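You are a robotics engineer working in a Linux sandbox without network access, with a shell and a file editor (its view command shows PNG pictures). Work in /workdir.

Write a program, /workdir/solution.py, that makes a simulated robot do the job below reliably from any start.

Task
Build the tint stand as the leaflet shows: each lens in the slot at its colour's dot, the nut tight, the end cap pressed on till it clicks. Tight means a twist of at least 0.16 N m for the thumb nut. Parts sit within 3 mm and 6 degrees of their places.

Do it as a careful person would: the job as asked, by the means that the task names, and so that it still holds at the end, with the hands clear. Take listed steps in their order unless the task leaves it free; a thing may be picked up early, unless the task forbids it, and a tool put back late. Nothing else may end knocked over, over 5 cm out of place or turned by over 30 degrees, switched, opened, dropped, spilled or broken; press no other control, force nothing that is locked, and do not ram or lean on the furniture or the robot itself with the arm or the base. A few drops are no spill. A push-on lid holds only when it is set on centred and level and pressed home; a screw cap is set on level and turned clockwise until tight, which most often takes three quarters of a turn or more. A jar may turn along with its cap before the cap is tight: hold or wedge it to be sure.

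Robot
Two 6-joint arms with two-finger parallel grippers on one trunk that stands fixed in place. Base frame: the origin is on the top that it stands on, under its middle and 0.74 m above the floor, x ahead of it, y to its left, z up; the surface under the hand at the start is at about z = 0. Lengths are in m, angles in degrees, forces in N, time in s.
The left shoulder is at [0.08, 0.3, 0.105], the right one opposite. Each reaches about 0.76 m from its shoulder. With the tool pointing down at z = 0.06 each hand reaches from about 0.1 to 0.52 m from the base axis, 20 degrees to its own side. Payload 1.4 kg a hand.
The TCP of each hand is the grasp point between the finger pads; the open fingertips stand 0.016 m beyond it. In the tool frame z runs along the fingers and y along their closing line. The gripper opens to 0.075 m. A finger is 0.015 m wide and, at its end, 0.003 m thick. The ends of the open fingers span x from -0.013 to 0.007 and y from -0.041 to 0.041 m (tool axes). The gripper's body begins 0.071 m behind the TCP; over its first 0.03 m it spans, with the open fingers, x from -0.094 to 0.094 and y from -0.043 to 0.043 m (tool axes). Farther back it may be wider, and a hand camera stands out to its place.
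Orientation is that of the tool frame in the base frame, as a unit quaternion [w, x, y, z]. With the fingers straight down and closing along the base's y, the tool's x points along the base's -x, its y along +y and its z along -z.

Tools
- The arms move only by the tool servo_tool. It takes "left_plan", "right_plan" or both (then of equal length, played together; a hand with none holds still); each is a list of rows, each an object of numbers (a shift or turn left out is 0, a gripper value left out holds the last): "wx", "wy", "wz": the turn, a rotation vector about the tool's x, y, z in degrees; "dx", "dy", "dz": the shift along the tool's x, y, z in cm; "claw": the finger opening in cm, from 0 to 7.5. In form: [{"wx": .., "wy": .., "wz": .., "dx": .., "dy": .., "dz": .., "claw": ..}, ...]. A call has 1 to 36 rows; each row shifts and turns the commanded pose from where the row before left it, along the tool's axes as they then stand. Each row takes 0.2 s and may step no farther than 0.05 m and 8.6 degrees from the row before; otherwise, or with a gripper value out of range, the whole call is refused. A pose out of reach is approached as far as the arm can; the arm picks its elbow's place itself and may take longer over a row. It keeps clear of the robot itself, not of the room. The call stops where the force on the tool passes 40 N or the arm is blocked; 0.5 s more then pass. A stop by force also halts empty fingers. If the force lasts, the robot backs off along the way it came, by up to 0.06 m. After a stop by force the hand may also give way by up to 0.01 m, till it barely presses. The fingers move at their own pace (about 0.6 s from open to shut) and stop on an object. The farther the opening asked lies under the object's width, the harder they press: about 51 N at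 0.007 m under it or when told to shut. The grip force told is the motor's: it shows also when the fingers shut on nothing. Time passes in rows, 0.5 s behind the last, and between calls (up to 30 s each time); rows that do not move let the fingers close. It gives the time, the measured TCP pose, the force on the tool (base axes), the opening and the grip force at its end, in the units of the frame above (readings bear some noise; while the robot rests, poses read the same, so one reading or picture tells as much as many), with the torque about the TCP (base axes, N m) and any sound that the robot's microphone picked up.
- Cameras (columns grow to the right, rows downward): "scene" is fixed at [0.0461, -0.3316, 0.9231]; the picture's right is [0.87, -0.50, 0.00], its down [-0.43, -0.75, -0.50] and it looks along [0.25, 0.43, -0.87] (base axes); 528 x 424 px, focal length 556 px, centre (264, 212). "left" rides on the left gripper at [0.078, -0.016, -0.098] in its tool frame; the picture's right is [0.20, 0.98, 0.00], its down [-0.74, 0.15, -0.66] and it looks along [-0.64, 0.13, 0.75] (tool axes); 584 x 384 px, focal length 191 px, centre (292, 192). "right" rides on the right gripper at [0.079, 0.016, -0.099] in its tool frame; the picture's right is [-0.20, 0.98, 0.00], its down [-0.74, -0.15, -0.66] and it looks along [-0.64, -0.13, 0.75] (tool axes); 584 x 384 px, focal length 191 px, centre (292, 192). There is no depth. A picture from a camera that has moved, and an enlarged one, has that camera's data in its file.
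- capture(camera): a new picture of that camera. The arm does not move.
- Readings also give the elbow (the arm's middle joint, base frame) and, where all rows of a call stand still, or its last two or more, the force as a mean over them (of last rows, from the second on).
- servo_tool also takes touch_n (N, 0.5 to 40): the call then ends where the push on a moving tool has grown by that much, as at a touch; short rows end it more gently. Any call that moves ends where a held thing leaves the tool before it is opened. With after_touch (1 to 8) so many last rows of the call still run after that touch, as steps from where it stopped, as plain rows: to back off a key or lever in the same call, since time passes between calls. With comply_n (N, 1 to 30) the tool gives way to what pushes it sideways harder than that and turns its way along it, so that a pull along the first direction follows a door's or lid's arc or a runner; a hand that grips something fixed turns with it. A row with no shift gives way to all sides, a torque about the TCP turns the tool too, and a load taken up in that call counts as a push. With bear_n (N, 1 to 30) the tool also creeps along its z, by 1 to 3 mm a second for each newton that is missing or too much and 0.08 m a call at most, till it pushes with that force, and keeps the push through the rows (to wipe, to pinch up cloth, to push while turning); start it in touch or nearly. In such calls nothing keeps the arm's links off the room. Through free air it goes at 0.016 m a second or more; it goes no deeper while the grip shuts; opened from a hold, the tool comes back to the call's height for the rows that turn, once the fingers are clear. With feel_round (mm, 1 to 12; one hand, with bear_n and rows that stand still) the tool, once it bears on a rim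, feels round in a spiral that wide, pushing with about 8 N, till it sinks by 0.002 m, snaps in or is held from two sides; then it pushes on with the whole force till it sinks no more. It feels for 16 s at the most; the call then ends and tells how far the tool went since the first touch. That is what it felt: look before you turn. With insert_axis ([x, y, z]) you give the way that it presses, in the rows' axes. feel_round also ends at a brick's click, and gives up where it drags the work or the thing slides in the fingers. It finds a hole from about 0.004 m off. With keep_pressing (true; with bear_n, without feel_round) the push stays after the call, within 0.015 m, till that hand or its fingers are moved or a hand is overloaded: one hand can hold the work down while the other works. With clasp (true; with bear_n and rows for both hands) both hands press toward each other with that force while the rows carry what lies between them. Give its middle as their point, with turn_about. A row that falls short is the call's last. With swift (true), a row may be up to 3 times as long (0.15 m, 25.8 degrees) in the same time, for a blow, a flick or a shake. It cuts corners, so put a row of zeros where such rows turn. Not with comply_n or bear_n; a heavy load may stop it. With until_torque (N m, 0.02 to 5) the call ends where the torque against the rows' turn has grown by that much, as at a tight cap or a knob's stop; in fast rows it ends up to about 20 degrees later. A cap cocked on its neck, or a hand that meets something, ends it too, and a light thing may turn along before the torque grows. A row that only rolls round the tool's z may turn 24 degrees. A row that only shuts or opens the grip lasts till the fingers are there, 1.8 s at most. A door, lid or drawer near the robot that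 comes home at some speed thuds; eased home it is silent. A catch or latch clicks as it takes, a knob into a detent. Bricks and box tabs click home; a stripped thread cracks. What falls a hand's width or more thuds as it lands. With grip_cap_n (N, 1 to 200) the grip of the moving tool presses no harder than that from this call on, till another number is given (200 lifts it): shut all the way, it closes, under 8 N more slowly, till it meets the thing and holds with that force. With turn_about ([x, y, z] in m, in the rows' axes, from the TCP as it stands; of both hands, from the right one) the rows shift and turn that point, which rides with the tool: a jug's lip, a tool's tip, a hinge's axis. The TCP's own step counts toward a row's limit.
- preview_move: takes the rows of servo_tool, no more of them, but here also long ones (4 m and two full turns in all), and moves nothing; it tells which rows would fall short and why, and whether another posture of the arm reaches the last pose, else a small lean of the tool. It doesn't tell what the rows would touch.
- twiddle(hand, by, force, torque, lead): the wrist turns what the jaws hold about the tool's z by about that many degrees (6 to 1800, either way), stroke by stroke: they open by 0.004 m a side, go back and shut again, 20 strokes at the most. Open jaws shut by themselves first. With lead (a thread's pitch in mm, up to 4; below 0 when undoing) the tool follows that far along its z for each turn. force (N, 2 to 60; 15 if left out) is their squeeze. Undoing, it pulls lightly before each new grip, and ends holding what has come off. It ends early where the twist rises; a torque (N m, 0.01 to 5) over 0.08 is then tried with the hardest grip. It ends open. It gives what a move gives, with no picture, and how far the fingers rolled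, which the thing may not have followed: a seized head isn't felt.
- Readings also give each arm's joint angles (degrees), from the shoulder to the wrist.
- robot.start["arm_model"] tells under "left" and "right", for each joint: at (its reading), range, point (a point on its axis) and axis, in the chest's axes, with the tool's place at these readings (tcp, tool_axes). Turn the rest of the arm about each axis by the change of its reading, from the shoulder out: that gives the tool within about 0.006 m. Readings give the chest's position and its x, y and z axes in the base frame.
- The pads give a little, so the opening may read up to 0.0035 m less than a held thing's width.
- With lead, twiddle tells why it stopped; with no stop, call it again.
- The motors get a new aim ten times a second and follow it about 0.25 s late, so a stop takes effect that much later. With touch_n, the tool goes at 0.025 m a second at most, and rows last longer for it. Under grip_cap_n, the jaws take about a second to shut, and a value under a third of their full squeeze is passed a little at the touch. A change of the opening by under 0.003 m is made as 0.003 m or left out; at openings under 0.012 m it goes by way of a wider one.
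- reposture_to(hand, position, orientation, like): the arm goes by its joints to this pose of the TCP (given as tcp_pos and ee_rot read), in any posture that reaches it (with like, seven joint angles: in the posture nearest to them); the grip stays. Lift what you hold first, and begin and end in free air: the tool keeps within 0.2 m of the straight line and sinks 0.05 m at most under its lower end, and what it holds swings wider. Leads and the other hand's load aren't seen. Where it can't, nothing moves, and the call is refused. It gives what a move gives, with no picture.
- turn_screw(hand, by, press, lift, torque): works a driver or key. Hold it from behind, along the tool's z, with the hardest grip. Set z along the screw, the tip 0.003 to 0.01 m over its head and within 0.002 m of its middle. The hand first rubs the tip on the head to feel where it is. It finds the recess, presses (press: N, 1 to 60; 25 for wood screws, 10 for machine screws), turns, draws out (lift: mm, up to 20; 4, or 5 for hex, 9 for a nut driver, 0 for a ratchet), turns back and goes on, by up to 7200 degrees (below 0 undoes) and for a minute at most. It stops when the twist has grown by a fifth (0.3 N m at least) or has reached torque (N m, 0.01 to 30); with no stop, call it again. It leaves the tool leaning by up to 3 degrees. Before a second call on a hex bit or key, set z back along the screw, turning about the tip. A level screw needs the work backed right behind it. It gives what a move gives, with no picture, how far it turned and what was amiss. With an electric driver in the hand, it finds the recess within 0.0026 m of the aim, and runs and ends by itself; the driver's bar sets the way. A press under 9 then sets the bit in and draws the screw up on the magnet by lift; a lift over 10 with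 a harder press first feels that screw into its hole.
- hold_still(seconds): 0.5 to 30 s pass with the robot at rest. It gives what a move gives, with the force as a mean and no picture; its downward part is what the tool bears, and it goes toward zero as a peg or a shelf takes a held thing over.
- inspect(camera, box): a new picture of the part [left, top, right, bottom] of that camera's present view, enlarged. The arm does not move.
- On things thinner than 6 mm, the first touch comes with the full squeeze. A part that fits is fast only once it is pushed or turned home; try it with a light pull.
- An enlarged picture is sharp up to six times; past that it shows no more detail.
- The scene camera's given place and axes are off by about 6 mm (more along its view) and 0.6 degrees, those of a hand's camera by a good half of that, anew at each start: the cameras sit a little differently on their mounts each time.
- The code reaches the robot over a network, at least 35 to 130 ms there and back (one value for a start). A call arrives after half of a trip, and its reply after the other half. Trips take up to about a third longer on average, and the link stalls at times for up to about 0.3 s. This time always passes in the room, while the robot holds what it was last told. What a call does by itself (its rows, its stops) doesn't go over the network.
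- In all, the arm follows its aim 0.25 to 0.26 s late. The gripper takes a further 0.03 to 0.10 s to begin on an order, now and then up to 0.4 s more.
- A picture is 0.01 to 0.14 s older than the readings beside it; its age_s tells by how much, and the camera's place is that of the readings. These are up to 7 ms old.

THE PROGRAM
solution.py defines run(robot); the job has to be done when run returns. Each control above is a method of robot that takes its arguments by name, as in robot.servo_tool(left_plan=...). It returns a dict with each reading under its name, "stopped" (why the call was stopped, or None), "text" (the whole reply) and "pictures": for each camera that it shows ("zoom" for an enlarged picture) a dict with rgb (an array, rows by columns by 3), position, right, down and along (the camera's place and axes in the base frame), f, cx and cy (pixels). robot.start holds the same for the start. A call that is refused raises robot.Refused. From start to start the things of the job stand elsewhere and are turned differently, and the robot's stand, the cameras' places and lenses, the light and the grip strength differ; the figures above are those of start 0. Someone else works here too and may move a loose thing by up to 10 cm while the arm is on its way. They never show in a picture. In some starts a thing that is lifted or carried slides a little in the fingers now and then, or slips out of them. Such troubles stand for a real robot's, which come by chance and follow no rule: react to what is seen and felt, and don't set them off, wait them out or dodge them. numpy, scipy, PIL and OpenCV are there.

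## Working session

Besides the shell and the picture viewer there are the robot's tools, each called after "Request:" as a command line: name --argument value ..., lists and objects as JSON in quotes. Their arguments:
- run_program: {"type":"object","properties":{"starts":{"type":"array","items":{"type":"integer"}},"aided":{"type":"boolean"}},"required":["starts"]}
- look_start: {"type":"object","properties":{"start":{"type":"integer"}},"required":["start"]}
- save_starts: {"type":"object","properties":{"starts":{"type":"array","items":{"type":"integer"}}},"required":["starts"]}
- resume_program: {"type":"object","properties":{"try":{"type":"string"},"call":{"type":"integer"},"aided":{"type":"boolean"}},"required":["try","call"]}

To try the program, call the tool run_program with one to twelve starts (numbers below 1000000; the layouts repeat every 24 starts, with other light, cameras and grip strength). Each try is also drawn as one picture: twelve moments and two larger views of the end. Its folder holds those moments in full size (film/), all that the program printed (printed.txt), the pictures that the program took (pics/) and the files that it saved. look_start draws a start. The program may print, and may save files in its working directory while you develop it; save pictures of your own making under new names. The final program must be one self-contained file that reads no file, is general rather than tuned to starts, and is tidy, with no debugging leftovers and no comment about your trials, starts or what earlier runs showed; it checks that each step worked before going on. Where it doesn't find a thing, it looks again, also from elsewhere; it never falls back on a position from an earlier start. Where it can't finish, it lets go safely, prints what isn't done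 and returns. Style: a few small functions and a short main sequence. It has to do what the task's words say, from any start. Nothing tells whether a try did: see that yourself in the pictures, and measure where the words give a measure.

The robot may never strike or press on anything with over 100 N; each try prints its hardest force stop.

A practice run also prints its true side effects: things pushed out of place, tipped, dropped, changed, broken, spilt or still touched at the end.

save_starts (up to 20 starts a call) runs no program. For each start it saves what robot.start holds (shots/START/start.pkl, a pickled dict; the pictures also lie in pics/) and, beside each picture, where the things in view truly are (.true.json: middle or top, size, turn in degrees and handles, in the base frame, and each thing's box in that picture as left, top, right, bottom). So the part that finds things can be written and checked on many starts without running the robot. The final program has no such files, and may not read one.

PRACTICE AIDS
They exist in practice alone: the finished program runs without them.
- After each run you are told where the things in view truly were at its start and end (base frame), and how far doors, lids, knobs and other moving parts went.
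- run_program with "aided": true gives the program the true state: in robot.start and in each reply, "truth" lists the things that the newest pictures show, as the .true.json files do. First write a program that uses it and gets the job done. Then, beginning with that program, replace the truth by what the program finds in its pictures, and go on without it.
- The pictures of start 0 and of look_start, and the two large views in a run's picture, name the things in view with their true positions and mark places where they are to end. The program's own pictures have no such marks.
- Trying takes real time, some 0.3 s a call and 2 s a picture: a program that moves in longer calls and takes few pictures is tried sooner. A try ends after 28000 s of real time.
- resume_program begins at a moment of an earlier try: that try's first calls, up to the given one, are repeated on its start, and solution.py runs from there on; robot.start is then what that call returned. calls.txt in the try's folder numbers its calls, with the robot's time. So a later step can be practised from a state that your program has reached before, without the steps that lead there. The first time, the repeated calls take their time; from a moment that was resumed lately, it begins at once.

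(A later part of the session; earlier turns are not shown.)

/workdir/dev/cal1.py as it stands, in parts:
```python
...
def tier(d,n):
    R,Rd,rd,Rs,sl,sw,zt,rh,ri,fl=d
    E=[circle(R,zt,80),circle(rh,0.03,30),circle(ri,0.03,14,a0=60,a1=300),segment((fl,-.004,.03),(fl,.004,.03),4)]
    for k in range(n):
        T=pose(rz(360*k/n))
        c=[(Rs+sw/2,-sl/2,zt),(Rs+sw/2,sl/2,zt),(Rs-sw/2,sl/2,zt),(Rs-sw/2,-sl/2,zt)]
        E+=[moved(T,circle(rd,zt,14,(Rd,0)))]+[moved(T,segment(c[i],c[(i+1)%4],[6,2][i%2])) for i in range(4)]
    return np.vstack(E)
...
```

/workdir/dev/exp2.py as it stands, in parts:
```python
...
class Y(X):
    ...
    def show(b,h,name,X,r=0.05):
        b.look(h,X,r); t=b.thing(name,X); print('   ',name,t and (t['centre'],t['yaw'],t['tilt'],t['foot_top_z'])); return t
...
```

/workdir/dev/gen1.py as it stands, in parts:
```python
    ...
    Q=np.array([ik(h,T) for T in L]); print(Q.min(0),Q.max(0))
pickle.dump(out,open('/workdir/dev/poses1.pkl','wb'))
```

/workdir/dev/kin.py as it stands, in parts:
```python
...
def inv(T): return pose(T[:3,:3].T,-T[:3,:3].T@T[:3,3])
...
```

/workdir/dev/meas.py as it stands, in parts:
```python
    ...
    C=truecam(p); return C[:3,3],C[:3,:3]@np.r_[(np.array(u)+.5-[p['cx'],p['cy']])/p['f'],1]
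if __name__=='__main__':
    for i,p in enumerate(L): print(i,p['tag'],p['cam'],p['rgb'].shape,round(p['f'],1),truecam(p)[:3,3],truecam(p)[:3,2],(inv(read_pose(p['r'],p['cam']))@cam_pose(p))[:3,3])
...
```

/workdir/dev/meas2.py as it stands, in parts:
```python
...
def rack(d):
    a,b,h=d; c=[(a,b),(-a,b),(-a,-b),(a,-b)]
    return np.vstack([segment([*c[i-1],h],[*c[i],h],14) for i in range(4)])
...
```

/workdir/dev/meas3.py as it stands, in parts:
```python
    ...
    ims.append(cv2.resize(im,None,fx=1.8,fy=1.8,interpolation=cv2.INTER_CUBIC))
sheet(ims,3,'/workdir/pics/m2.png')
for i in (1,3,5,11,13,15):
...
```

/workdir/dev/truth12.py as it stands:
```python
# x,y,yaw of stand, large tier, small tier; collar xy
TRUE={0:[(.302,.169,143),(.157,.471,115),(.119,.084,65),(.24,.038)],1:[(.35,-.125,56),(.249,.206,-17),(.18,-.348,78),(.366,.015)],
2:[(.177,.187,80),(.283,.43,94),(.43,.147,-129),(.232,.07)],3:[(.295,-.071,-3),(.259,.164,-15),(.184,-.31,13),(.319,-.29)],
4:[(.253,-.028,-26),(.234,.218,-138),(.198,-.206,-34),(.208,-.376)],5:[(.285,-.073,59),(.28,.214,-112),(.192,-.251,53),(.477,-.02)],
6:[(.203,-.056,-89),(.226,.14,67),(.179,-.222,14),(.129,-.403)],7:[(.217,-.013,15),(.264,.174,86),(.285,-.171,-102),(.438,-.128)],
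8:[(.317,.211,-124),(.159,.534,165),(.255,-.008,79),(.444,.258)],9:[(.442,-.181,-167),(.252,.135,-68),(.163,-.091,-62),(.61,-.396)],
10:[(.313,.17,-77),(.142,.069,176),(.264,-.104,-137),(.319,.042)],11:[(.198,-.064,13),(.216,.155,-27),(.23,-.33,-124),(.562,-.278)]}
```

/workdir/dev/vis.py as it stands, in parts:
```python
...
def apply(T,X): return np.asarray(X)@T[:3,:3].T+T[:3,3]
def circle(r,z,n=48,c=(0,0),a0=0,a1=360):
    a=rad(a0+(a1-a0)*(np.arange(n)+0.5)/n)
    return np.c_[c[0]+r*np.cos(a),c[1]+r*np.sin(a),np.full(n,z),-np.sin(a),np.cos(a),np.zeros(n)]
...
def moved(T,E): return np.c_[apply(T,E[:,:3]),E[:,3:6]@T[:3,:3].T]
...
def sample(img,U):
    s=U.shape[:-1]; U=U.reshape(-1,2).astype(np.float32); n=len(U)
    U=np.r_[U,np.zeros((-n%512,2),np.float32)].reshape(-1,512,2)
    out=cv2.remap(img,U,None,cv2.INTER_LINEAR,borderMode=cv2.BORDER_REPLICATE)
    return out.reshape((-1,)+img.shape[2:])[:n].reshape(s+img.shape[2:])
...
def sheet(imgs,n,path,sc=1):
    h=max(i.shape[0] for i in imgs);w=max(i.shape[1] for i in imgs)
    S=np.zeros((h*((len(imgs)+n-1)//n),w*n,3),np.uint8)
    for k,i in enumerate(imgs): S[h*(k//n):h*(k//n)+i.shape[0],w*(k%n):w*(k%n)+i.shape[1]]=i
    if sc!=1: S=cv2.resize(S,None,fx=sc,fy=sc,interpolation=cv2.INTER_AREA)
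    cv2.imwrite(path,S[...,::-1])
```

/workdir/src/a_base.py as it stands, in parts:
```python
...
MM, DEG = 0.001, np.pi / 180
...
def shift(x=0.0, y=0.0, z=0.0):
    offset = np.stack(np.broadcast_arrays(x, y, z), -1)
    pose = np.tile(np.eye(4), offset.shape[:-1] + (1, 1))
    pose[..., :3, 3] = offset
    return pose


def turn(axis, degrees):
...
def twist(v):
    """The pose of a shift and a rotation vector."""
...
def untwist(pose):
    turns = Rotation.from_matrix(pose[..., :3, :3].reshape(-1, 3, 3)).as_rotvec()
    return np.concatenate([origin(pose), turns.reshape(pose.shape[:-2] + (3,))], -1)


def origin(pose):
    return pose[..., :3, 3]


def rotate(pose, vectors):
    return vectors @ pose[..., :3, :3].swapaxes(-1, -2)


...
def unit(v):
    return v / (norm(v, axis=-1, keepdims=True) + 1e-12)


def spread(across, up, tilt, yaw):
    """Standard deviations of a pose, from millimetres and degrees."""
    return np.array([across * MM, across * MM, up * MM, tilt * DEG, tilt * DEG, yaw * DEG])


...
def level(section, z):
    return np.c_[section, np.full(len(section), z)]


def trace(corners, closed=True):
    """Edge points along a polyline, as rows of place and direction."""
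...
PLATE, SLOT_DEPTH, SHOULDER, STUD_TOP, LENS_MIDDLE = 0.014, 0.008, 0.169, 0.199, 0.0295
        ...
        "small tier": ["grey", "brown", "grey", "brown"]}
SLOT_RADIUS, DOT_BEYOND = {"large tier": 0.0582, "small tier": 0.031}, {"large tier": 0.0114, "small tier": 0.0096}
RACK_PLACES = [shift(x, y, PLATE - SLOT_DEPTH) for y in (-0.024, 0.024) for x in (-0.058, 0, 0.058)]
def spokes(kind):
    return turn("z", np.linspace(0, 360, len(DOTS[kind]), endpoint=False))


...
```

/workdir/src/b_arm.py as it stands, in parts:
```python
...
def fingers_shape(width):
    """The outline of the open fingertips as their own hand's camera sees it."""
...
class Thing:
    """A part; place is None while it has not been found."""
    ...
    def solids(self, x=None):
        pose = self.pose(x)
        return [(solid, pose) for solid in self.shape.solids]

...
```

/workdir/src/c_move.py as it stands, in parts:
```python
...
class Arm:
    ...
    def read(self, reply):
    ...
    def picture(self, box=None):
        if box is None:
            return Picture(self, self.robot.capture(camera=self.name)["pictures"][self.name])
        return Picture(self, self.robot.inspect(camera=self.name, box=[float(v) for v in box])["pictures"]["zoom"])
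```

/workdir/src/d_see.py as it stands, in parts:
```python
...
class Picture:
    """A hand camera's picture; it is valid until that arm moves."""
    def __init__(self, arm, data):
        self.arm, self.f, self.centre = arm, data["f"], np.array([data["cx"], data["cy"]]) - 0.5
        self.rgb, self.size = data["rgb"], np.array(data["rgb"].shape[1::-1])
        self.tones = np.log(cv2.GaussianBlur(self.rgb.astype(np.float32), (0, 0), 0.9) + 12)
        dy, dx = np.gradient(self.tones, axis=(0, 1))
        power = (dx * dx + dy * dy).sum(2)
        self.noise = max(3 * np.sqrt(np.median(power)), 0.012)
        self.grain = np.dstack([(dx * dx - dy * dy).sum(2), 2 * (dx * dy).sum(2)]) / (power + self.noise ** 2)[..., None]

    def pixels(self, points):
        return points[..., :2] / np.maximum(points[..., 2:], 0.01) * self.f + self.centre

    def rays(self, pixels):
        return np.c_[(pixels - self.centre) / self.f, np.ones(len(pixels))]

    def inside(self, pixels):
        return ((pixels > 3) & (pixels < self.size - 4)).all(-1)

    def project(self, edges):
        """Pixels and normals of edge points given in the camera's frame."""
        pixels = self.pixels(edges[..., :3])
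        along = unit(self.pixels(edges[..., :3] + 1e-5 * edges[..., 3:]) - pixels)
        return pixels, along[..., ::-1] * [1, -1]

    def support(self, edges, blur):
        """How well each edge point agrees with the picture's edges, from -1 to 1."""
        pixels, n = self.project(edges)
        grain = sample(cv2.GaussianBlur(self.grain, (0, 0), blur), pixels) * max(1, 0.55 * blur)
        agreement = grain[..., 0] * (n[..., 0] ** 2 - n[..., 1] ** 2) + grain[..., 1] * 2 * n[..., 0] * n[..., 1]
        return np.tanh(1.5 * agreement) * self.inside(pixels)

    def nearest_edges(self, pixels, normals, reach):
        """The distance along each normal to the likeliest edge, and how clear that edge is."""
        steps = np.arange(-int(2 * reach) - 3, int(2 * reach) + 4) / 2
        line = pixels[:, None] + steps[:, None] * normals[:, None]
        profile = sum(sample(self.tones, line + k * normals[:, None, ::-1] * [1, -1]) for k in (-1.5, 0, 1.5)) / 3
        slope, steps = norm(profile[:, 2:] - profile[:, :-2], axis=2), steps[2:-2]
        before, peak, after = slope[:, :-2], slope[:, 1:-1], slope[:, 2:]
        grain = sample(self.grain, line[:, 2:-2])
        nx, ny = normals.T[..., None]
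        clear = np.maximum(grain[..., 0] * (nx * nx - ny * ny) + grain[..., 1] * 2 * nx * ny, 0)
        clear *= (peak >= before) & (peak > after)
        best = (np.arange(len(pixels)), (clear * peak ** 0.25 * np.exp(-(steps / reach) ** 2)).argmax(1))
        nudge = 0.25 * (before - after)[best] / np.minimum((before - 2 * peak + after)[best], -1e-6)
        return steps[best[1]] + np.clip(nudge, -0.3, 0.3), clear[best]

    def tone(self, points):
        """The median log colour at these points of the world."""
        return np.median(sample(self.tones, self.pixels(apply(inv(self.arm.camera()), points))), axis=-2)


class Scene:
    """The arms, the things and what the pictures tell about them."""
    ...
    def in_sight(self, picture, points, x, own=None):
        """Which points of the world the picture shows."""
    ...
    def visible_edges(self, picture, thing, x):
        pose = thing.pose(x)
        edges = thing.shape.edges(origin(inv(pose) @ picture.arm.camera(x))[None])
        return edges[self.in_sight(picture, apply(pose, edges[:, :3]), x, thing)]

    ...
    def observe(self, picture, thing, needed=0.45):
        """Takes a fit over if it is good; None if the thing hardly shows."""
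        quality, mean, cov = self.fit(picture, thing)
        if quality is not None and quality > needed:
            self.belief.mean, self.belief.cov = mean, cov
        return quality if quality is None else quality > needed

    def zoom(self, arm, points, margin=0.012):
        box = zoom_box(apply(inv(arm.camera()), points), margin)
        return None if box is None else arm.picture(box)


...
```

```bash
cd /workdir/src; cat > e_find.py <<'E'


# ---------------------------------------------------------------- finding things

TINTS = {"red": (-0.3, -1.6, -1.5), "orange": (-0.1, -0.9, -1.6), "yellow": (0, -0.2, -1.3), "green": (-1.3, -0.6, -1.4),
         "teal": (-1.5, -0.5, -0.5), "blue": (-1.5, -1.1, -0.1), "purple": (-0.7, -1.4, -0.2), "pink": (-0.15, -0.7, -0.3),
         "brown": (-0.7, -1.3, -1.7), "grey": (-1, -1, -0.9)}
SMALL_TONES = {"collar": (-0.4, -0.85, -1.2), "spacer": (-1.2, -1.2, -1.2), "drum": (0.2, 0, -0.3),
               "nut": (0.1, -0.2, -0.9), "cap": (-1.0, -1.0, -1.0)}
WORK_AREA = np.array([[0.04, -0.66], [0.72, 0.74]])
SEATED = spread(0.25, 0.1, 0.7, 0.7)


def grid(low, high, step):
    return np.mgrid[low[0]:high[0]:step, low[1]:high[1]:step].reshape(2, -1).T


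def on_table(picture, pixel, height, yaw=0.0):
    """The pose, by the state, of a thing on the table whose point at this height shows at a pixel."""
    def place(x):
        camera = picture.arm.camera(x)
        ray, eye = rotate(camera, picture.rays(pixel[None]))[..., 0, :], origin(camera)
        spot = eye + ray * (height - eye[..., 2:]) / ray[..., 2:]
        return shift(spot[..., 0], spot[..., 1]) @ turn("z", yaw)
    return place


def open_table(scene, picture):
    """Points of the work area that the picture shows free of known things, and their pixels."""
    points = level(grid(*WORK_AREA, 0.005), PLATE)
    camera = picture.arm.camera()
    points = points[norm(points - origin(camera), axis=1) < 1.9 * camera[2, 3]]
    points = points[scene.in_sight(picture, points + [0, 0, -2 * MM], scene.belief.mean)]
    return points, picture.pixels(apply(inv(camera), points))


def outline_guesses(scene, picture, kind, points, pixels):
    """The likeliest few places of a large thing, by its outline."""
    shape, yaws, blur = SHAPES[kind], np.arange(0, 180, 10) if kind == "rack" else [0], 2.2
    if kind == "leaflet":
        edges, points, yaws, blur = np.vstack(shape.marks)[::2], grid((0.42, -0.4), (0.72, 0.5), 0.012), np.arange(-36, 37, 4), 4
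    elif kind == "stand":
        edges = np.r_[shape.solids[0].rims[1][::2], trace([(0, 0, 0.04), (0, 0, STUD_TOP)], False)[::6]]
    else:
        light = sample(picture.tones, pixels).mean(1)
        edges, points = shape.solids[0].rims[1][::2], points[light > np.median(light) + 0.1]
    poses = (shift(points[:, 0], points[:, 1])[:, None] @ turn("z", yaws)).reshape(-1, 4, 4)
    score = picture.support(moved(inv(picture.arm.camera()) @ poses, edges), blur).mean(1) if len(poses) else np.zeros(1)
    for _ in range(2):
        if score.max() > 0.3:
            best = poses[score.argmax()]
            yield best
            score[norm(origin(poses) - origin(best), axis=1) < 0.06] = 0


def dot_tints(picture, tier):
    """The colours of a tier's dots against its plate; zero where they do not show."""
    dots = tier.pose() @ spokes(tier.kind) @ shift(SLOT_RADIUS[tier.kind] + DOT_BEYOND[tier.kind], 0, PLATE)
    patch = level(circle(0.002)[::8], 0)
    plate = np.median(picture.tone(apply(dots @ shift(-0.004, 0.014), patch)), axis=0)
    return picture.tone(apply(dots, patch)) - plate


def orient_tier(scene, picture, tier):
    """Tells a tier's like-looking turns apart by its dots' colours and the flat of its hole."""
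    turns, seen = spokes(tier.kind), unit(dot_tints(picture, tier))
    wanted = unit(np.array([TINTS[colour] for colour in DOTS[tier.kind]]))
    colours = np.array([np.mean((np.roll(seen, -k, 0) * wanted).sum(1)) for k in range(len(turns))])
    hole = picture.support(moved(inv(picture.arm.camera()) @ tier.pose() @ turns, tier.shape.marks[0]), 1).mean(1)
    best = (10 * colours + hole).argmax()
    note("orient", tier, colours.round(2), hole.round(2))
    scene.belief.put(tier, None, lambda x: tier.pose(x) @ turns[best], np.zeros(6))
    return colours[best] > 0.85


def lens_tints(scene, picture, rack):
    """Adds what a picture shows of the colours of a rack's lenses to their earlier samples."""
    plate = picture.tone(apply(rack.pose(), level(grid((-0.07, -0.008), (0.07, 0.009), 0.008), PLATE)))
    patch = apply(shift(z=LENS_MIDDLE) @ turn("x", 90), level(grid((-0.012, 0), (0.013, 0.016), 0.004), 0))
    for lens in [thing for thing in scene.things if thing.parent is rack]:
        points = apply(lens.pose(), patch)
        if scene.in_sight(picture, apply(lens.pose(), [[0, 0, 0.051]]), scene.belief.mean, lens).all():
            lens.tints.append(picture.tone(points) - plate)


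def fill_rack(scene, picture, rack):
    """Puts six lenses into a newly found rack, if the picture shows them."""
    lenses = [lens for lens in scene.all("lens") if lens.place is None][:6]
    for lens, place in zip(lenses, RACK_PLACES):
        scene.belief.put(lens, rack, place, SEATED)
        lens.tints = []
    lens_tints(scene, picture, rack)
    if sum(norm(lens.tints) > 0.45 for lens in lenses) >= 4:
        return True
    for lens in lenses:
        lens.parent = lens.place = None
    return False


def name_lenses(scene):
    colours = DOTS["large tier"] + DOTS["small tier"]
    seen = unit(np.array([np.sum(lens.tints, 0) for lens in scene.all("lens")]))
    likeness = seen @ unit(np.array([TINTS[colour] for colour in colours])).T
    for lens, k in zip(scene.all("lens"), linear_sum_assignment(-likeness)[1]):
        lens.colour = colours[k]


def find_large(scene, picture, thing, table):
    """Looks for a tier, a rack, the stand or the leaflet, and checks each guess in an enlarged picture."""
    belief = scene.belief
    for guess in outline_guesses(scene, picture, thing.kind, *table):
        before = belief.mean.copy(), belief.cov.copy()
        pixel = picture.pixels(apply(inv(picture.arm.camera()) @ guess, np.array([[0, 0, PLATE]])))[0]
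        yaw = {"large tier": 14, "small tier": 28, "stand": 0}.get(thing.kind, 4)
        sigma = spread(12, 6, 2, yaw) if thing.kind == "leaflet" else spread(4, 0.2, 0.1, yaw)
        belief.put(thing, None, on_table(picture, pixel, PLATE, untwist(guess)[5] / DEG), sigma)
        close = picture if thing.kind == "leaflet" else scene.zoom(picture.arm, apply(thing.pose(), thing.shape.corners))
        check = orient_tier if thing.kind in DOTS else fill_rack if thing.kind == "rack" else lambda *_: True
        if close and scene.observe(close, thing, 0.5) and check(scene, close, thing):
            return True
        belief.mean, belief.cov = before
        thing.place = None
    return False


def blobs(picture, pixels):
    """The pixels, among those given, at which something small stands out from the table."""
    free = np.zeros(picture.rgb.shape[:2], np.uint8)
    free[tuple(pixels.round().astype(int).T[::-1])] = 1
    free = cv2.erode(cv2.morphologyEx(free, cv2.MORPH_CLOSE, np.ones((7, 7))), np.ones((5, 5)))
    ground = np.log(cv2.medianBlur(picture.rgb, 41).astype(np.float32) + 12)
    hue = ground - ground.mean(2, keepdims=True)
    free = free * (norm(hue - np.median(sample(hue, pixels), axis=0), axis=2) < 0.06)
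    contrast = picture.tones - ground
    salience = np.maximum(-contrast.mean(2) / 0.5, (contrast[..., 0] - contrast[..., 2]) / 0.25)
    salience = cv2.GaussianBlur((np.clip(salience, 0, 1.5) * free).astype(np.float32), (0, 0), 2.5)
    rows, columns = np.nonzero((salience == cv2.dilate(salience, np.ones((13, 13)))) & (salience > 0.55))
    return np.c_[columns, rows][np.argsort(-salience[rows, columns])].astype(float)


def tone_mismatch(picture, part):
    """How far the colour of a small part's top is from what it should be against the table."""
    pose, shape = part.pose(), part.shape
    top = picture.tone(apply(pose, level(circle(0.78 * shape.radius), shape.height - MM)))
    miss = top - picture.tone(apply(pose, level(circle(shape.radius + 0.02), 0))) - SMALL_TONES[part.kind]
    note("tone", part, (miss + SMALL_TONES[part.kind]).round(2))
    return norm(miss - 0.6 * miss.mean())


def find_small(scene, picture, pixel):
    """Enlarges a blob and takes it for the missing small part that fits it best, if any does."""
    belief, trials = scene.belief, []
    missing = {part.kind: part for part in scene.all(*SMALL_TONES) if part.place is None}
    spot = origin(on_table(picture, pixel, 0.012)(belief.mean))
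    if not missing or any(norm((origin(t.pose()) - spot)[:2]) < t.shape.radius + 0.008 for t in scene.all(*SMALL_TONES) if t.place is not None):
        return
    close = scene.zoom(picture.arm, spot[None] + [0, 0, 0.012], 0.045)
    before = belief.mean, belief.cov
    for kind in SMALL_TONES:
        part = missing.get(kind)
        if part:
            belief.mean, belief.cov = before[0].copy(), before[1].copy()
            belief.put(part, None, on_table(picture, pixel, 0.6 * part.shape.height), spread(5, 0.2, 0.1, 0))
            quality, belief.mean, belief.cov = scene.fit(close, part)
            trials.append(((quality or 0) - 0.5 * tone_mismatch(close, part), part, part.place, belief.mean, belief.cov))
            part.place = None
    note("small", spot.round(3), [(t[1].kind, round(t[0], 2)) for t in trials])
    score, part, place, *state = max(trials, key=lambda trial: trial[0])
    belief.mean, belief.cov = state if score > 0.4 else before
    part.place = place if score > 0.4 else None


def scan(scene, arm):
    """Refines the large things in view and looks for all that are missing."""
    picture = arm.picture()
    for thing in scene.all("large tier", "small tier", "rack", "stand"):
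        if thing.place is not None and thing.parent is None:
            points = apply(thing.pose(), thing.shape.corners)
            if len(scene.visible_edges(picture, thing, scene.belief.mean)) > 50 and norm(points.mean(0) - origin(arm.camera())) < 0.62:
                close = scene.zoom(arm, points, 0.025)
                if scene.observe(close, thing) and thing.kind == "rack":
                    lens_tints(scene, close, thing)
    table = open_table(scene, picture)
    for thing in scene.all("large tier", "small tier", "leaflet") + scene.all("rack") + [scene.stand]:
        if thing.place is None and len(table[0]) and find_large(scene, picture, thing, table):
            table = open_table(scene, picture)
    for pixel in blobs(picture, table[1])[:12] if len(table[0]) else []:
        find_small(scene, picture, pixel)


def calibrate_mount(scene, arm):
    """Finds where the camera sits on its hand from the open fingertips."""
    fingers = Thing(scene.belief, "fingers")
    fingers.shape = fingers_shape(arm.width)
    scene.belief.put(fingers, arm, HERE, spread(0.2, 0.2, 0.2, 0.2))
    return scene.observe(arm.picture([146, 120, 438, 312]), fingers)
E
cat > /workdir/dev/build.py <<'E'
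import glob,re,sys
def source(dev=True):
    s=''.join(open(f).read() for f in sorted(glob.glob('/workdir/src/[a-z]_*.py')))
    if not dev: s=re.sub(r'(?m)^ *note\(.*\)\n','',s)
    return s
if __name__=='__main__':
    open('/workdir/dev/tint.py','w').write(source()+'\ndef note(*a): pass\n')
E
cat > /workdir/dev/bench.py <<'E'
import sys,pickle,time,os; sys.path.insert(0,'/workdir/dev'); os.system('python /workdir/dev/build.py') if __name__=='__main__' else 0
import tint; from tint import *
from truth12 import TRUE
from vis import sheet
np.set_printoptions(precision=3,suppress=True,linewidth=200)
class Fake:
    def __init__(s,i):
        s.S=pickle.load(open(f'/workdir/runs/031_start{i}/survey.pkl','rb')); s.L=pickle.load(open(f'/workdir/runs/031_start{i}/log.pkl','rb')); s.start=s.S[0]['r']; s.n=0; s.fixed=None
    def at(s,k):
        s.d=s.S[k]; T=[t['rgb'] for t in s.d['tiles']]; s.M=np.vstack([np.hstack(T[3*i:3*i+3]) for i in range(3)]); s.fixed=None
    def capture(s,camera): s.n+=1; return {'pictures':{camera:s.d['full']}}
    def inspect(s,camera,box):
        s.n+=1
        if s.fixed: return {'pictures':{'zoom':s.fixed}}
        z=584/(box[2]-box[0]); k=3/z
        M=s.M if k<1.3 else cv2.GaussianBlur(s.M,(0,0),.4*k)
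        A=np.array([[k,0,3*box[0]+k/2-.5],[0,k,3*box[1]+k/2-.5]])
        im=cv2.warpAffine(M,A,(584,384),flags=cv2.INTER_CUBIC|cv2.WARP_INVERSE_MAP)
        if k<.9: im=np.clip(im+np.random.normal(0,1.5,im.shape),0,255).astype(np.uint8)
        return {'pictures':{'zoom':dict(rgb=im,f=190.75*z,cx=(292-box[0])*z,cy=(192-box[1])*z)}}
IM=[]; V=False
def draw(scene,picture,thing,x,text,img=None):
    im=picture.rgb.copy() if img is None else img
    e=scene.visible_edges(picture,thing,x); u=picture.pixels(apply(inv(picture.arm.camera(x))@thing.pose(x),e[:,:3]))
    for a in u.round().astype(int): cv2.circle(im,tuple(a.tolist()),1,(0,255,0),-1)
    cv2.putText(im,text,(4,20),0,.7,(255,0,0),2); return im
_fit=Scene.fit
def fit(scene,picture,thing):
    q,x,P=_fit(scene,picture,thing)
    if V: print('   fit',thing,q and round(q,2),origin(thing.pose(x)))
    if q is not None: IM.append((thing.kind,q,draw(scene,picture,thing,x,'%s %.2f'%(thing,q))))
    return q,x,P
Scene.fit=fit
def yaw(T): return np.degrees(np.arctan2(T[1,0],T[0,0]))
def wrap(a): return (a+180)%360-180
def survey(i):
    R=Fake(i); sc=Scene(R); t=time.time()
    for k in range(6):
        R.at(k); arm=sc.arms[k//3]
        if k%3==0:
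            for p in R.L[k//3*2:k//3*2+2]:
                R.fixed=p; arm.read(p['r']); calibrate_mount(sc,arm)
            R.fixed=None
        for a in sc.arms: a.read(R.d['r'])
        if V: print('pose',k)
        scan(sc,arm)
    miss=[t.kind for t in sc.things if t.place is None]
    out=[]
    for kind,tr in zip(['stand','large tier','small tier','collar'],TRUE[i]):
        T=sc.all(kind)[0]
        if T.place is not None: out.append(((origin(T.pose())[:2]-tr[:2])*1000).round().astype(int).tolist()+([int(round(wrap(yaw(T.pose())-tr[2]+90)))] if 'tier' in kind else []))
    if 'rack' not in miss: name_lenses(sc)
    print(i,'pics',R.n,'t %.0f'%(time.time()-t),'miss',miss,out,''.join((l.colour or '?')[:3]+' ' for l in sc.all('lens')))
    return sc
if __name__=='__main__':
    a=sys.argv[1:]
    if 'v' in a: V=True; tint.note=lambda *a:print('   ',*a)
    for i in [int(k) for k in a if k.isdigit()]: sc=survey(i)
    kinds=[k for k in a if not k.isdigit() and k!='v']
    ims=[m for k,q,m in IM if not kinds or any(n in k for n in kinds)][:30]
    if ims: sheet(ims,6 if len(ims)>12 else 4,'/workdir/pics/m2.png',.5 if len(ims)>12 else .75)
E
cd /workdir/dev; timeout 300 python bench.py 11 v fingers tier rack stand leaflet 2>&1 | grep -v tone | cut -c1-200 | tail -70
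```

```text
   fit spacer 0.32 [0.054 0.207 0.   ]
   fit nut 0.34 [0.051 0.212 0.   ]
    small [0.058 0.206 0.   ] [('collar', np.float64(0.06)), ('spacer', np.float64(0.11)), ('nut', np.float64(-0.03))]
   fit collar 0.29 [ 0.071 -0.215  0.   ]
   fit spacer 0.29 [ 0.086 -0.196 -0.   ]
   fit nut 0.29 [ 0.077 -0.209 -0.   ]
    small [ 0.079 -0.211  0.   ] [('collar', np.float64(0.01)), ('spacer', np.float64(0.08)), ('nut', np.float64(-0.07))]
   fit collar 0.24 [ 0.393 -0.235  0.   ]
   fit spacer 0.24 [ 0.421 -0.212 -0.   ]
   fit nut 0.23 [ 0.391 -0.221 -0.   ]
    small [ 0.41  -0.224  0.   ] [('collar', np.float64(-0.1)), ('spacer', np.float64(-0.04)), ('nut', np.float64(-0.11))]
   fit collar 0.21 [ 0.334 -0.316  0.   ]
   fit spacer 0.48 [ 0.326 -0.32   0.   ]
   fit nut 0.31 [ 0.33  -0.311 -0.   ]
    small [ 0.323 -0.31   0.   ] [('collar', np.float64(-0.11)), ('spacer', np.float64(0.38)), ('nut', np.float64(-0.08))]
pose 2
   fit small tier 0.03 [ 0.549  0.29  -0.   ]
   fit small tier 0.07 [0.138 0.266 0.   ]
   fit rack 0.08 [ 0.289  0.31  -0.   ]
   fit rack 0.09 [0.53  0.329 0.   ]
   fit collar 0.21 [ 0.455  0.615 -0.   ]
   fit spacer 0.31 [0.454 0.61  0.   ]
   fit nut 0.33 [ 0.454  0.616 -0.   ]
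    small [0.455 0.609 0.   ] [('collar', np.float64(-0.12)), ('spacer', np.float64(0.29)), ('nut', np.float64(-0.12))]
   fit collar 0.19 [0.473 0.688 0.   ]
   fit spacer 0.29 [ 0.451  0.684 -0.   ]
   fit nut 0.26 [ 0.451  0.687 -0.   ]
    small [0.458 0.688 0.   ] [('collar', np.float64(-0.2)), ('spacer', np.float64(0.18)), ('nut', np.float64(-0.12))]
   fit collar 0.4 [0.075 0.389 0.   ]
   fit spacer 0.4 [0.079 0.399 0.   ]
   fit nut 0.37 [0.078 0.394 0.   ]
    small [0.089 0.398 0.   ] [('collar', np.float64(0.11)), ('spacer', np.float64(0.16)), ('nut', np.float64(0.01))]
   fit collar 0.33 [0.074 0.233 0.   ]
   fit spacer 0.35 [ 0.089  0.231 -0.   ]
   fit nut 0.33 [0.081 0.227 0.   ]
    small [0.086 0.226 0.   ] [('collar', np.float64(0.02)), ('spacer', np.float64(0.08)), ('nut', np.float64(-0.03))]
   fit collar 0.16 [0.059 0.625 0.   ]
   fit spacer 0.23 [0.052 0.611 0.   ]
   fit nut 0.23 [0.05  0.619 0.   ]
    small [0.062 0.614 0.   ] [('collar', np.float64(-0.2)), ('spacer', np.float64(-0.0)), ('nut', np.float64(-0.18))]
   fit collar 0.22 [0.073 0.359 0.   ]
   fit spacer 0.25 [ 0.09  0.36 -0.  ]
   fit nut 0.37 [0.082 0.351 0.   ]
    small [0.088 0.361 0.   ] [('collar', np.float64(-0.09)), ('spacer', np.float64(0.08)), ('nut', np.float64(0.01))]
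   fit collar 0.32 [0.729 0.215 0.   ]
   fit spacer 0.22 [ 0.688  0.225 -0.   ]
   fit nut 0.27 [0.719 0.215 0.   ]
    small [0.706 0.223 0.   ] [('collar', np.float64(-0.01)), ('spacer', np.float64(0.09)), ('nut', np.float64(-0.09))]
   fit fingers 1.0 [ 0.328 -0.419  0.308]
   fit fingers 0.97 [ 0.328 -0.419  0.308]
pose 3
   fit stand 0.84 [ 0.199 -0.064 -0.   ]
   fit small tier 0.7 [ 0.231 -0.332  0.   ]
    orient small tier [1.   0.95 1.   0.95] [0.49 0.46 0.87 0.47]
   fit rack 0.76 [ 0.425 -0.303  0.   ]
   fit collar 0.82 [ 0.565 -0.281 -0.   ]
   fit spacer 0.44 [ 0.557 -0.285 -0.   ]
   fit nut 0.42 [ 0.558 -0.284 -0.   ]
    small [ 0.569 -0.278  0.   ] [('collar', np.float64(0.74)), ('spacer', np.float64(0.15)), ('nut', np.float64(0.22))]
   fit spacer 0.43 [ 0.345 -0.374  0.   ]
   fit nut 0.74 [ 0.343 -0.37  -0.   ]
    small [ 0.345 -0.37   0.   ] [('spacer', np.float64(-0.06)), ('nut', np.float64(0.46))]
   fit spacer 0.83 [ 0.427 -0.432 -0.   ]
    small [ 0.43  -0.432  0.   ] [('spacer', np.float64(0.71))]
pose 4
   fit large tier 0.46 [0.22  0.155 0.   ]
   fit stand 0.74 [ 0.199 -0.065 -0.   ]
pose 5
   fit small tier 0.88 [ 0.23  -0.333  0.   ]
11 pics 54 t 18 miss [] [[2, -1], [4, -1, -1], [0, -3, 0], [2, -5]] gre gre pin ora bro blu red bro tea pur yel gre 
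```

```bash
cd /workdir/dev; sed -i 's/ims=\[m for k,q,m in IM if not kinds or any(n in k for n in kinds)\]\[:30\]/ims=[m for k,q,m in IM if q>.42 and (not kinds or any(n in k for n in kinds))][:30]/' bench.py; timeout 300 python bench.py 11 | cut -c1-200
```

```text
11 pics 55 t 18 miss [] [[2, -1], [4, 0, -1], [2, -4, 0], [2, -5]] gre gre pin ora bro blu red bro tea pur yel gre 
```

View /workdir/pics/m2.png

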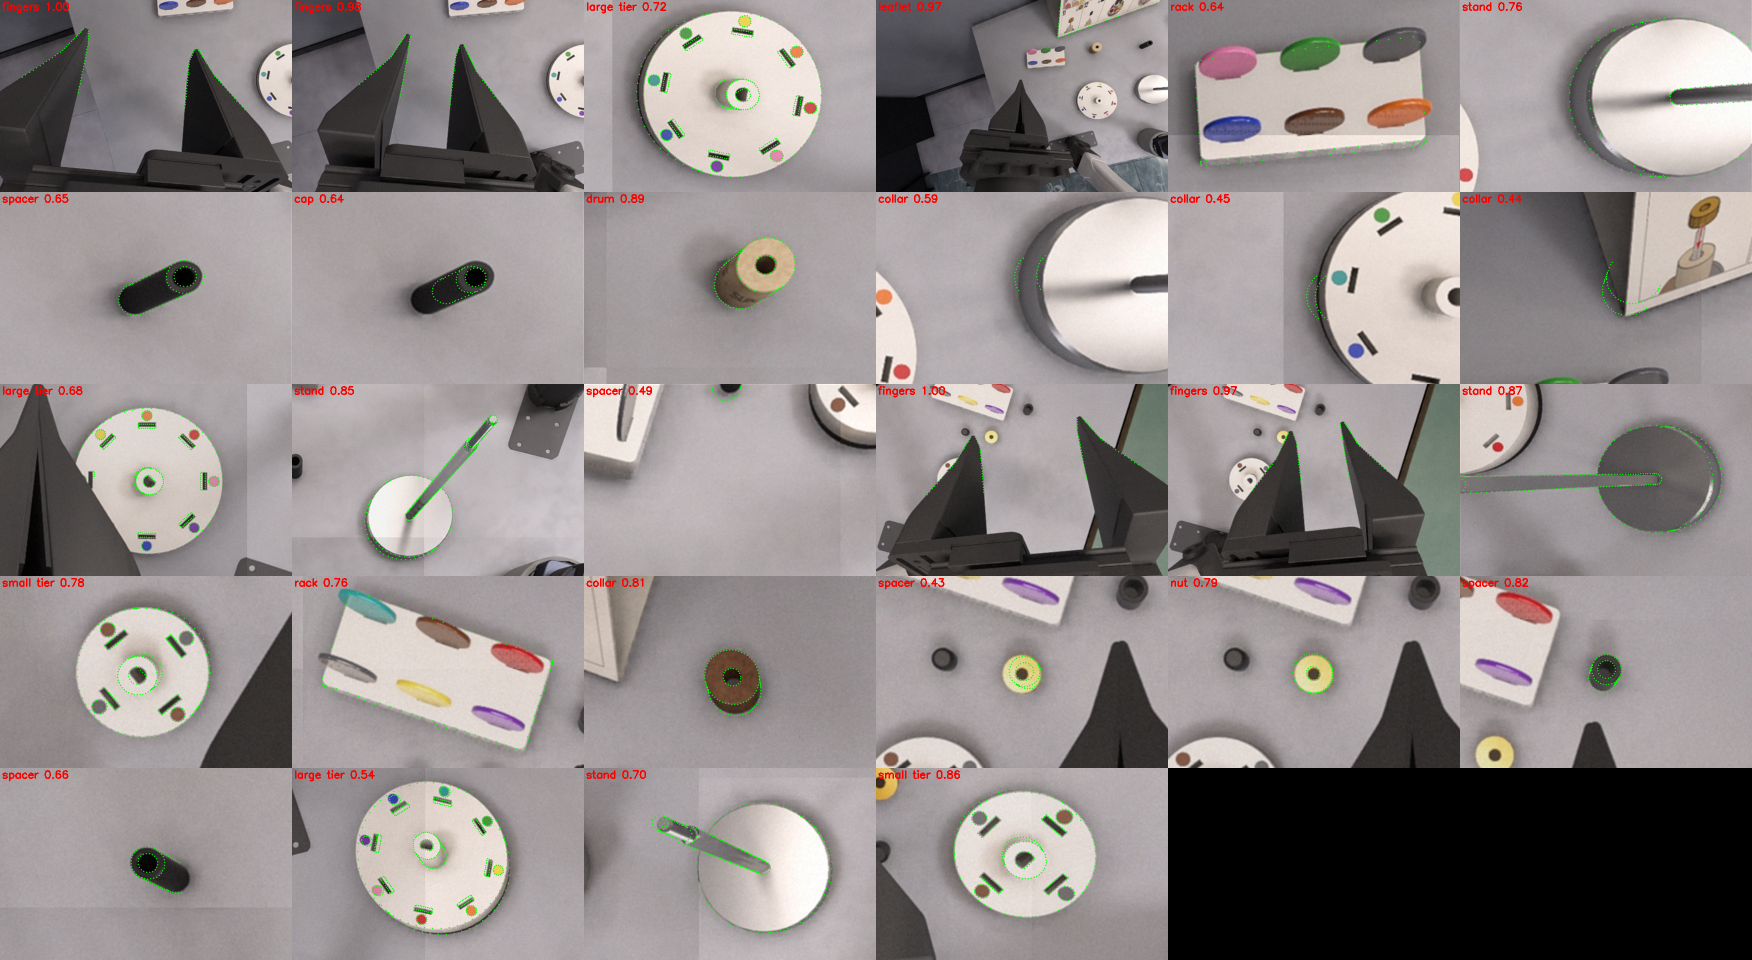

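```bash
cd /workdir/dev; cat > t1.py <<'E'
from bench import *
sc=survey(11)
ims=[m for k,q,m in IM if k=='large tier' and q>.4][::2]+[m for k,q,m in IM if k=='stand' and q>.4][::3]
sheet([cv2.resize(m,None,fx=1.5,fy=1.5,interpolation=cv2.INTER_CUBIC) for m in ims],2,'/workdir/pics/m2.png')
for t in sc.things[:12]: print(t,origin(t.pose()),round(yaw(t.pose())))
for a in sc.arms: print([sc.belief.mean[s]*k for s,k in((a.offsets,1),(a.seating,1000),(a.mount,1000),(a.wobble,1000))])
E
python t1.py
```

```text
11 pics 55 t 16 miss [] [[4, -1], [5, -1, -1], [3, -3, 0], [4, -4]] gre gre pin ora bro blu red bro tea pur yel gre 
large tier [0.221 0.154 0.   ] -118
small tier [ 0.233 -0.333  0.   ] 146
rack [ 0.466  0.301 -0.   ] 76
rack [ 0.427 -0.304 -0.   ] 90
stand [ 0.202 -0.065 -0.   ] 0
leaflet [0.539 0.007 0.   ] -1
collar [ 0.566 -0.282 -0.   ] 0
spacer [ 0.429 -0.433 -0.   ] 0
spacer [ 0.384 -0.093 -0.   ] 0
drum [ 0.436  0.092 -0.   ] 0
nut [ 0.346 -0.371 -0.   ] 0
cap [ 0.385 -0.107  0.   ] 0
[array([ 1.156, -0.347, -1.562, -0.768, -1.325,  0.298]), array([ 0.896,  1.528,  0.051,  0.02 , -0.03 ,  0.   ]), array([ 2.381,  4.668,  2.588, 12.105,  3.443, -4.066]), array([-0.   , -0.   ,  0.   ,  0.002, -0.002, -0.   ])]
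[array([-0.496,  0.892, -2.143, -0.03 ,  0.317, -0.684]), array([-0.896, -1.528,  0.194, -0.08 , -0.091,  0.   ]), array([-2.229,  2.049, -2.795,  2.746, -1.676,  1.467]), array([-1.005,  0.182,  0.063, -0.682, -2.041,  0.694])]
```

View /workdir/pics/m2.png

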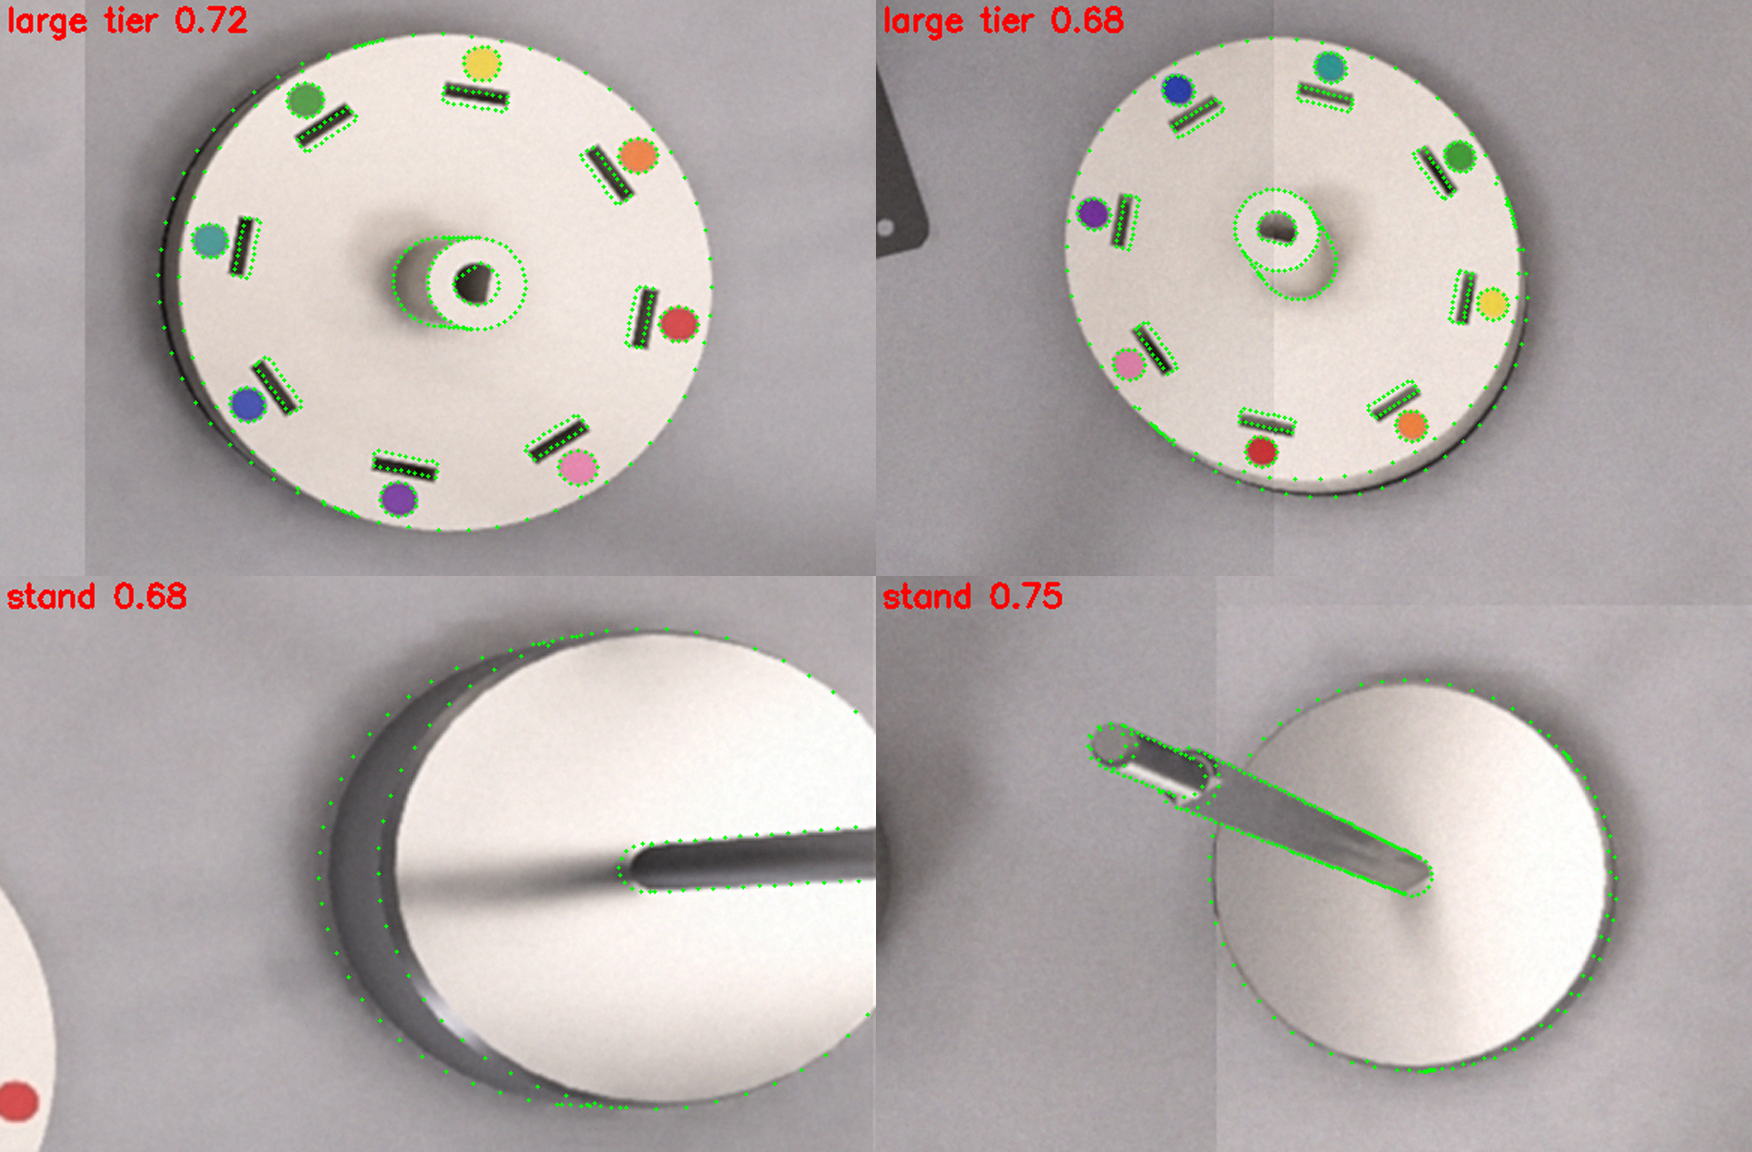

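```bash
cd /workdir/src; python - <<'E'
s=open('d_see.py').read()
s=s.replace("""        self.tones = np.log(cv2.GaussianBlur(self.rgb.astype(np.float32), (0, 0), 0.9) + 12)
        dy, dx = np.gradient(self.tones, axis=(0, 1))
        power = (dx * dx + dy * dy).sum(2)
        self.noise = max(3 * np.sqrt(np.median(power)), 0.012)
        self.grain = np.dstack([(dx * dx - dy * dy).sum(2), 2 * (dx * dy).sum(2)]) / (power + self.noise ** 2)[..., None]
""","""        self.smooth = cv2.GaussianBlur(self.rgb.astype(np.float32), (0, 0), 0.9)
        self.tones = np.log(self.smooth + 12)
        dy, dx = np.gradient(self.smooth, axis=(0, 1))
        power = (dx * dx + dy * dy).sum(2)
        noise = max(9 * np.median(power), 3)
        self.grain = np.dstack([(dx * dx - dy * dy).sum(2), 2 * (dx * dy).sum(2)]) / (power + noise)[..., None]
""").replace("sum(sample(self.tones, line + k","sum(sample(self.smooth, line + k")
open('d_see.py','w').write(s)
s=open('a_base.py').read()
s=s.replace('"large tier": 0.0582','"large tier": 0.06').replace('"large tier": 0.0114','"large tier": 0.0096')
open('a_base.py','w').write(s)
E
cd ../dev; python build.py; cat > collect.py <<'E'
import bench; from bench import *
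D=[]; f0=Scene.fit
def fit(scene,picture,thing):
    q,x,P=f0(scene,picture,thing)
    if q and q>.6 and picture.f>400: D.append((thing.kind,q,dict(rgb=picture.rgb,f=picture.f,cx=picture.centre[0]+.5,cy=picture.centre[1]+.5),inv(picture.arm.camera(x))@thing.pose(x),scene.visible_edges(picture,thing,x)))
    IM.clear(); return q,x,P
Scene.fit=fit
for i in map(int,sys.argv[2:]): survey(i)
pickle.dump(D,open(sys.argv[1],'wb'))
E
(python collect.py /tmp/c1.pkl 0 1 2 3 4 5 & python collect.py /tmp/c2.pkl 6 7 8 9 10 11; wait) 2>&1 | cut -c1-200
cat > refine.py <<'E'
import sys,pickle; from tint import *
from scipy.optimize import least_squares
np.set_printoptions(precision=2,suppress=True,linewidth=200)
def refine(D,model,p0,fixed=(),rot=.3,label=''):
    """D: (data,pose); model(p,eye)->(edges,visible); params in mm"""
    P=[Picture(None,d) for d,_ in D]; T=[t for _,t in D]; T0=list(T); p=np.array(p0,float); n=len(p)
    for reach in (6,4,3,2.5,2,2,2):
        A=np.zeros((n,n)); b=np.zeros(n); st=[]; res=[]
        for i,pic in enumerate(P):
            eye=origin(inv(T[i]))[None]; e,v=model(p*MM,eye); e=e[v]
            u,nm=pic.project(moved(T[i],e)); m,c=pic.nearest_edges(u,nm,reach); w=c*pic.inside(u)/(1+(m/(reach/3))**2)
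            J=((pic.pixels(apply(T[i]@twist(1e-6*np.eye(6)),e[:,:3]))-u)*nm).sum(2).T/1e-6
            K=np.array([((pic.pixels(apply(T[i],model((p+1e-3*np.eye(n)[k])*MM,eye)[0][v][:,:3]))-u)*nm).sum(1)/1e-3 for k in range(n)]).T
            L=np.diag(1/spread(5,5,rot,3)**2); d0=untwist(inv(T0[i])@T[i])
            H=inv((J.T*w)@J+L); g=(J.T*w)@m-L@d0; B=(J.T*w)@K
            A+=(K.T*w)@K-B.T@H@B; b+=(K.T*w)@m-B.T@H@g; st.append((H,g,B)); res.append(np.mean(abs(m)[c>.3]<1))
        A+=np.diag([1e9 if k in fixed else 5 for k in range(n)]); dp=np.linalg.solve(A,b); p+=dp
        T=[t@twist(H@(g-B@dp)) for t,(H,g,B) in zip(T,st)]
    print(label,len(D),p,'inl %.2f'%np.mean(res)); return p,T,P
def arc(r,z,n=48,x=0):
    a=(np.arange(n)+.5)*2*np.pi/n; return np.c_[x+r*np.cos(a),r*np.sin(a),np.full(n,z),-np.sin(a),np.cos(a),np.zeros(n)]
def seg(A,B,n):
    A=np.array(A,float);B=np.array(B,float); return np.c_[A+(B-A)*((np.arange(n)+1)/(n+1))[:,None],np.tile(unit(B-A),(n,1))]
def front(e,eye): return ((eye[0,:2]-e[:,:2])*e[:,:2]).sum(1)>0
def allv(e): return e,np.ones(len(e),bool)
def tiermodel(kind):
    def f(p,eye):
        R,dR,dr,sR,sw,sl,hr,hz,orr,fl=p
        m=np.r_[arc(dr,PLATE,16,dR),seg((sR-sw,-sl,PLATE),(sR-sw,sl,PLATE),6),seg((sR+sw,-sl,PLATE),(sR+sw,sl,PLATE),6),seg((sR-sw,sl,PLATE),(sR+sw,sl,PLATE),2),seg((sR-sw,-sl,PLATE),(sR+sw,-sl,PLATE),2)]
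        return allv(np.vstack([arc(R,PLATE,64),*moved(spokes(kind),m),arc(hr,hz,24),arc(orr,hz,16)[3:-3],seg((fl,-.004,hz),(fl,.004,hz),4)]))
    return f
def cylmodel(p,eye):
    r,h,ri,rt,z0=p; az=np.arctan2(eye[0,1],eye[0,0]); a=np.arccos(min(r/norm(eye[0,:2]),1)); b=arc(r,z0,32)
    e=np.vstack([b,arc(rt,h,32),arc(ri,h,16)]+[seg((r*np.cos(az+s*a),r*np.sin(az+s*a),z0),(r*np.cos(az+s*a),r*np.sin(az+s*a),h),6) for s in(1,-1)])
    v=np.ones(len(e),bool); v[:32]=front(b,eye); return e,v
if __name__=='__main__':
    D=pickle.load(open('/tmp/c1.pkl','rb'))+pickle.load(open('/tmp/c2.pkl','rb'))
    get=lambda k,q=.7:[(d,T) for kk,qq,d,T,e in D if kk==k and qq>q]
    refine(get('large tier'),tiermodel('large tier'),[78,69.6,5.4,60,2.33,9.35,13.8,30,6.3,4.3],[0],label='large')
    refine(get('small tier'),tiermodel('small tier'),[48,40.6,5.4,31,2.33,9.35,13.8,30,6.3,4.3],[0],label='small')
E
python refine.py
```

```text
0 pics 31 t 19 miss [] [[-9, -3], [-9, -1, 0], [-10, -2, 0], [-10, -3]] red bro tea pur yel gre gre gre pin ora bro blu 
1 pics 61 t 33 miss [] [[-7, -4], [-4, -1, -1], [-6, 1, 0], [-6, -3]] gre gre pin ora bro blu red bro tea pur yel gre 
2 pics 44 t 21 miss [] [[-6, 2], [-5, 2, 0], [-5, 1, 0], [-6, 0]] gre gre pin ora bro blu red bro tea pur yel gre 
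3 pics 64 t 42 miss [] [[-5, 5], [-12, 4, 1], [-2, 4, 1], [-2, 6]] gre gre pin ora bro blu red bro tea pur yel gre 
4 pics 59 t 35 miss [] [[5, 4], [-2, 3, 2], [12, 1, 2], [16, 1]] gre gre pin ora bro blu red bro tea pur yel gre 
5 pics 69 t 36 miss [] [[3, -6], [9, -7, -1], [0, -6, -2], [5, -12]] gre gre pin ora bro blu red bro tea pur yel gre 
6 pics 94 t 59 miss [] [[-7, 2], [-41, -24, 5], [-8, 1, 0], [226, 370]] gre gre pin ora bro blu red bro tea pur yel gre 
7 pics 58 t 30 miss [] [[-11, 0], [-10, -1, -1], [-13, -1, 0], [-12, -3]] gre gre pin ora bro blu red bro tea pur yel gre 
8 pics 45 t 24 miss [] [[2, -1], [10, 2, -1], [-2, -2, -2], [4, -5]] red bro tea pur yel gre gre gre pin ora bro blu 
9 pics 63 t 42 miss [] [[8, 1], [8, 0, 0], [8, 0, 0], [10, 1]] gre gre pin ora bro blu red bro tea pur yel gre 
10 pics 67 t 24 miss [] [[13, -4], [10, -2, -1], [7, -5, -1], [12, -10]] gre gre pin ora bro blu red bro tea pur yel gre 
11 pics 59 t 22 miss [] [[5, -1], [6, -2, -1], [3, -3, 0], [4, -5]] gre gre pin ora bro blu red bro tea pur yel gre 
large 29 [78.   69.64  5.33 60.1   2.29  9.3  13.73 29.76  6.29  3.56] inl 0.98
small 36 [48.   40.59  5.34 31.06  2.29  9.29 13.77 29.85  6.26  3.55] inl 0.97
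```

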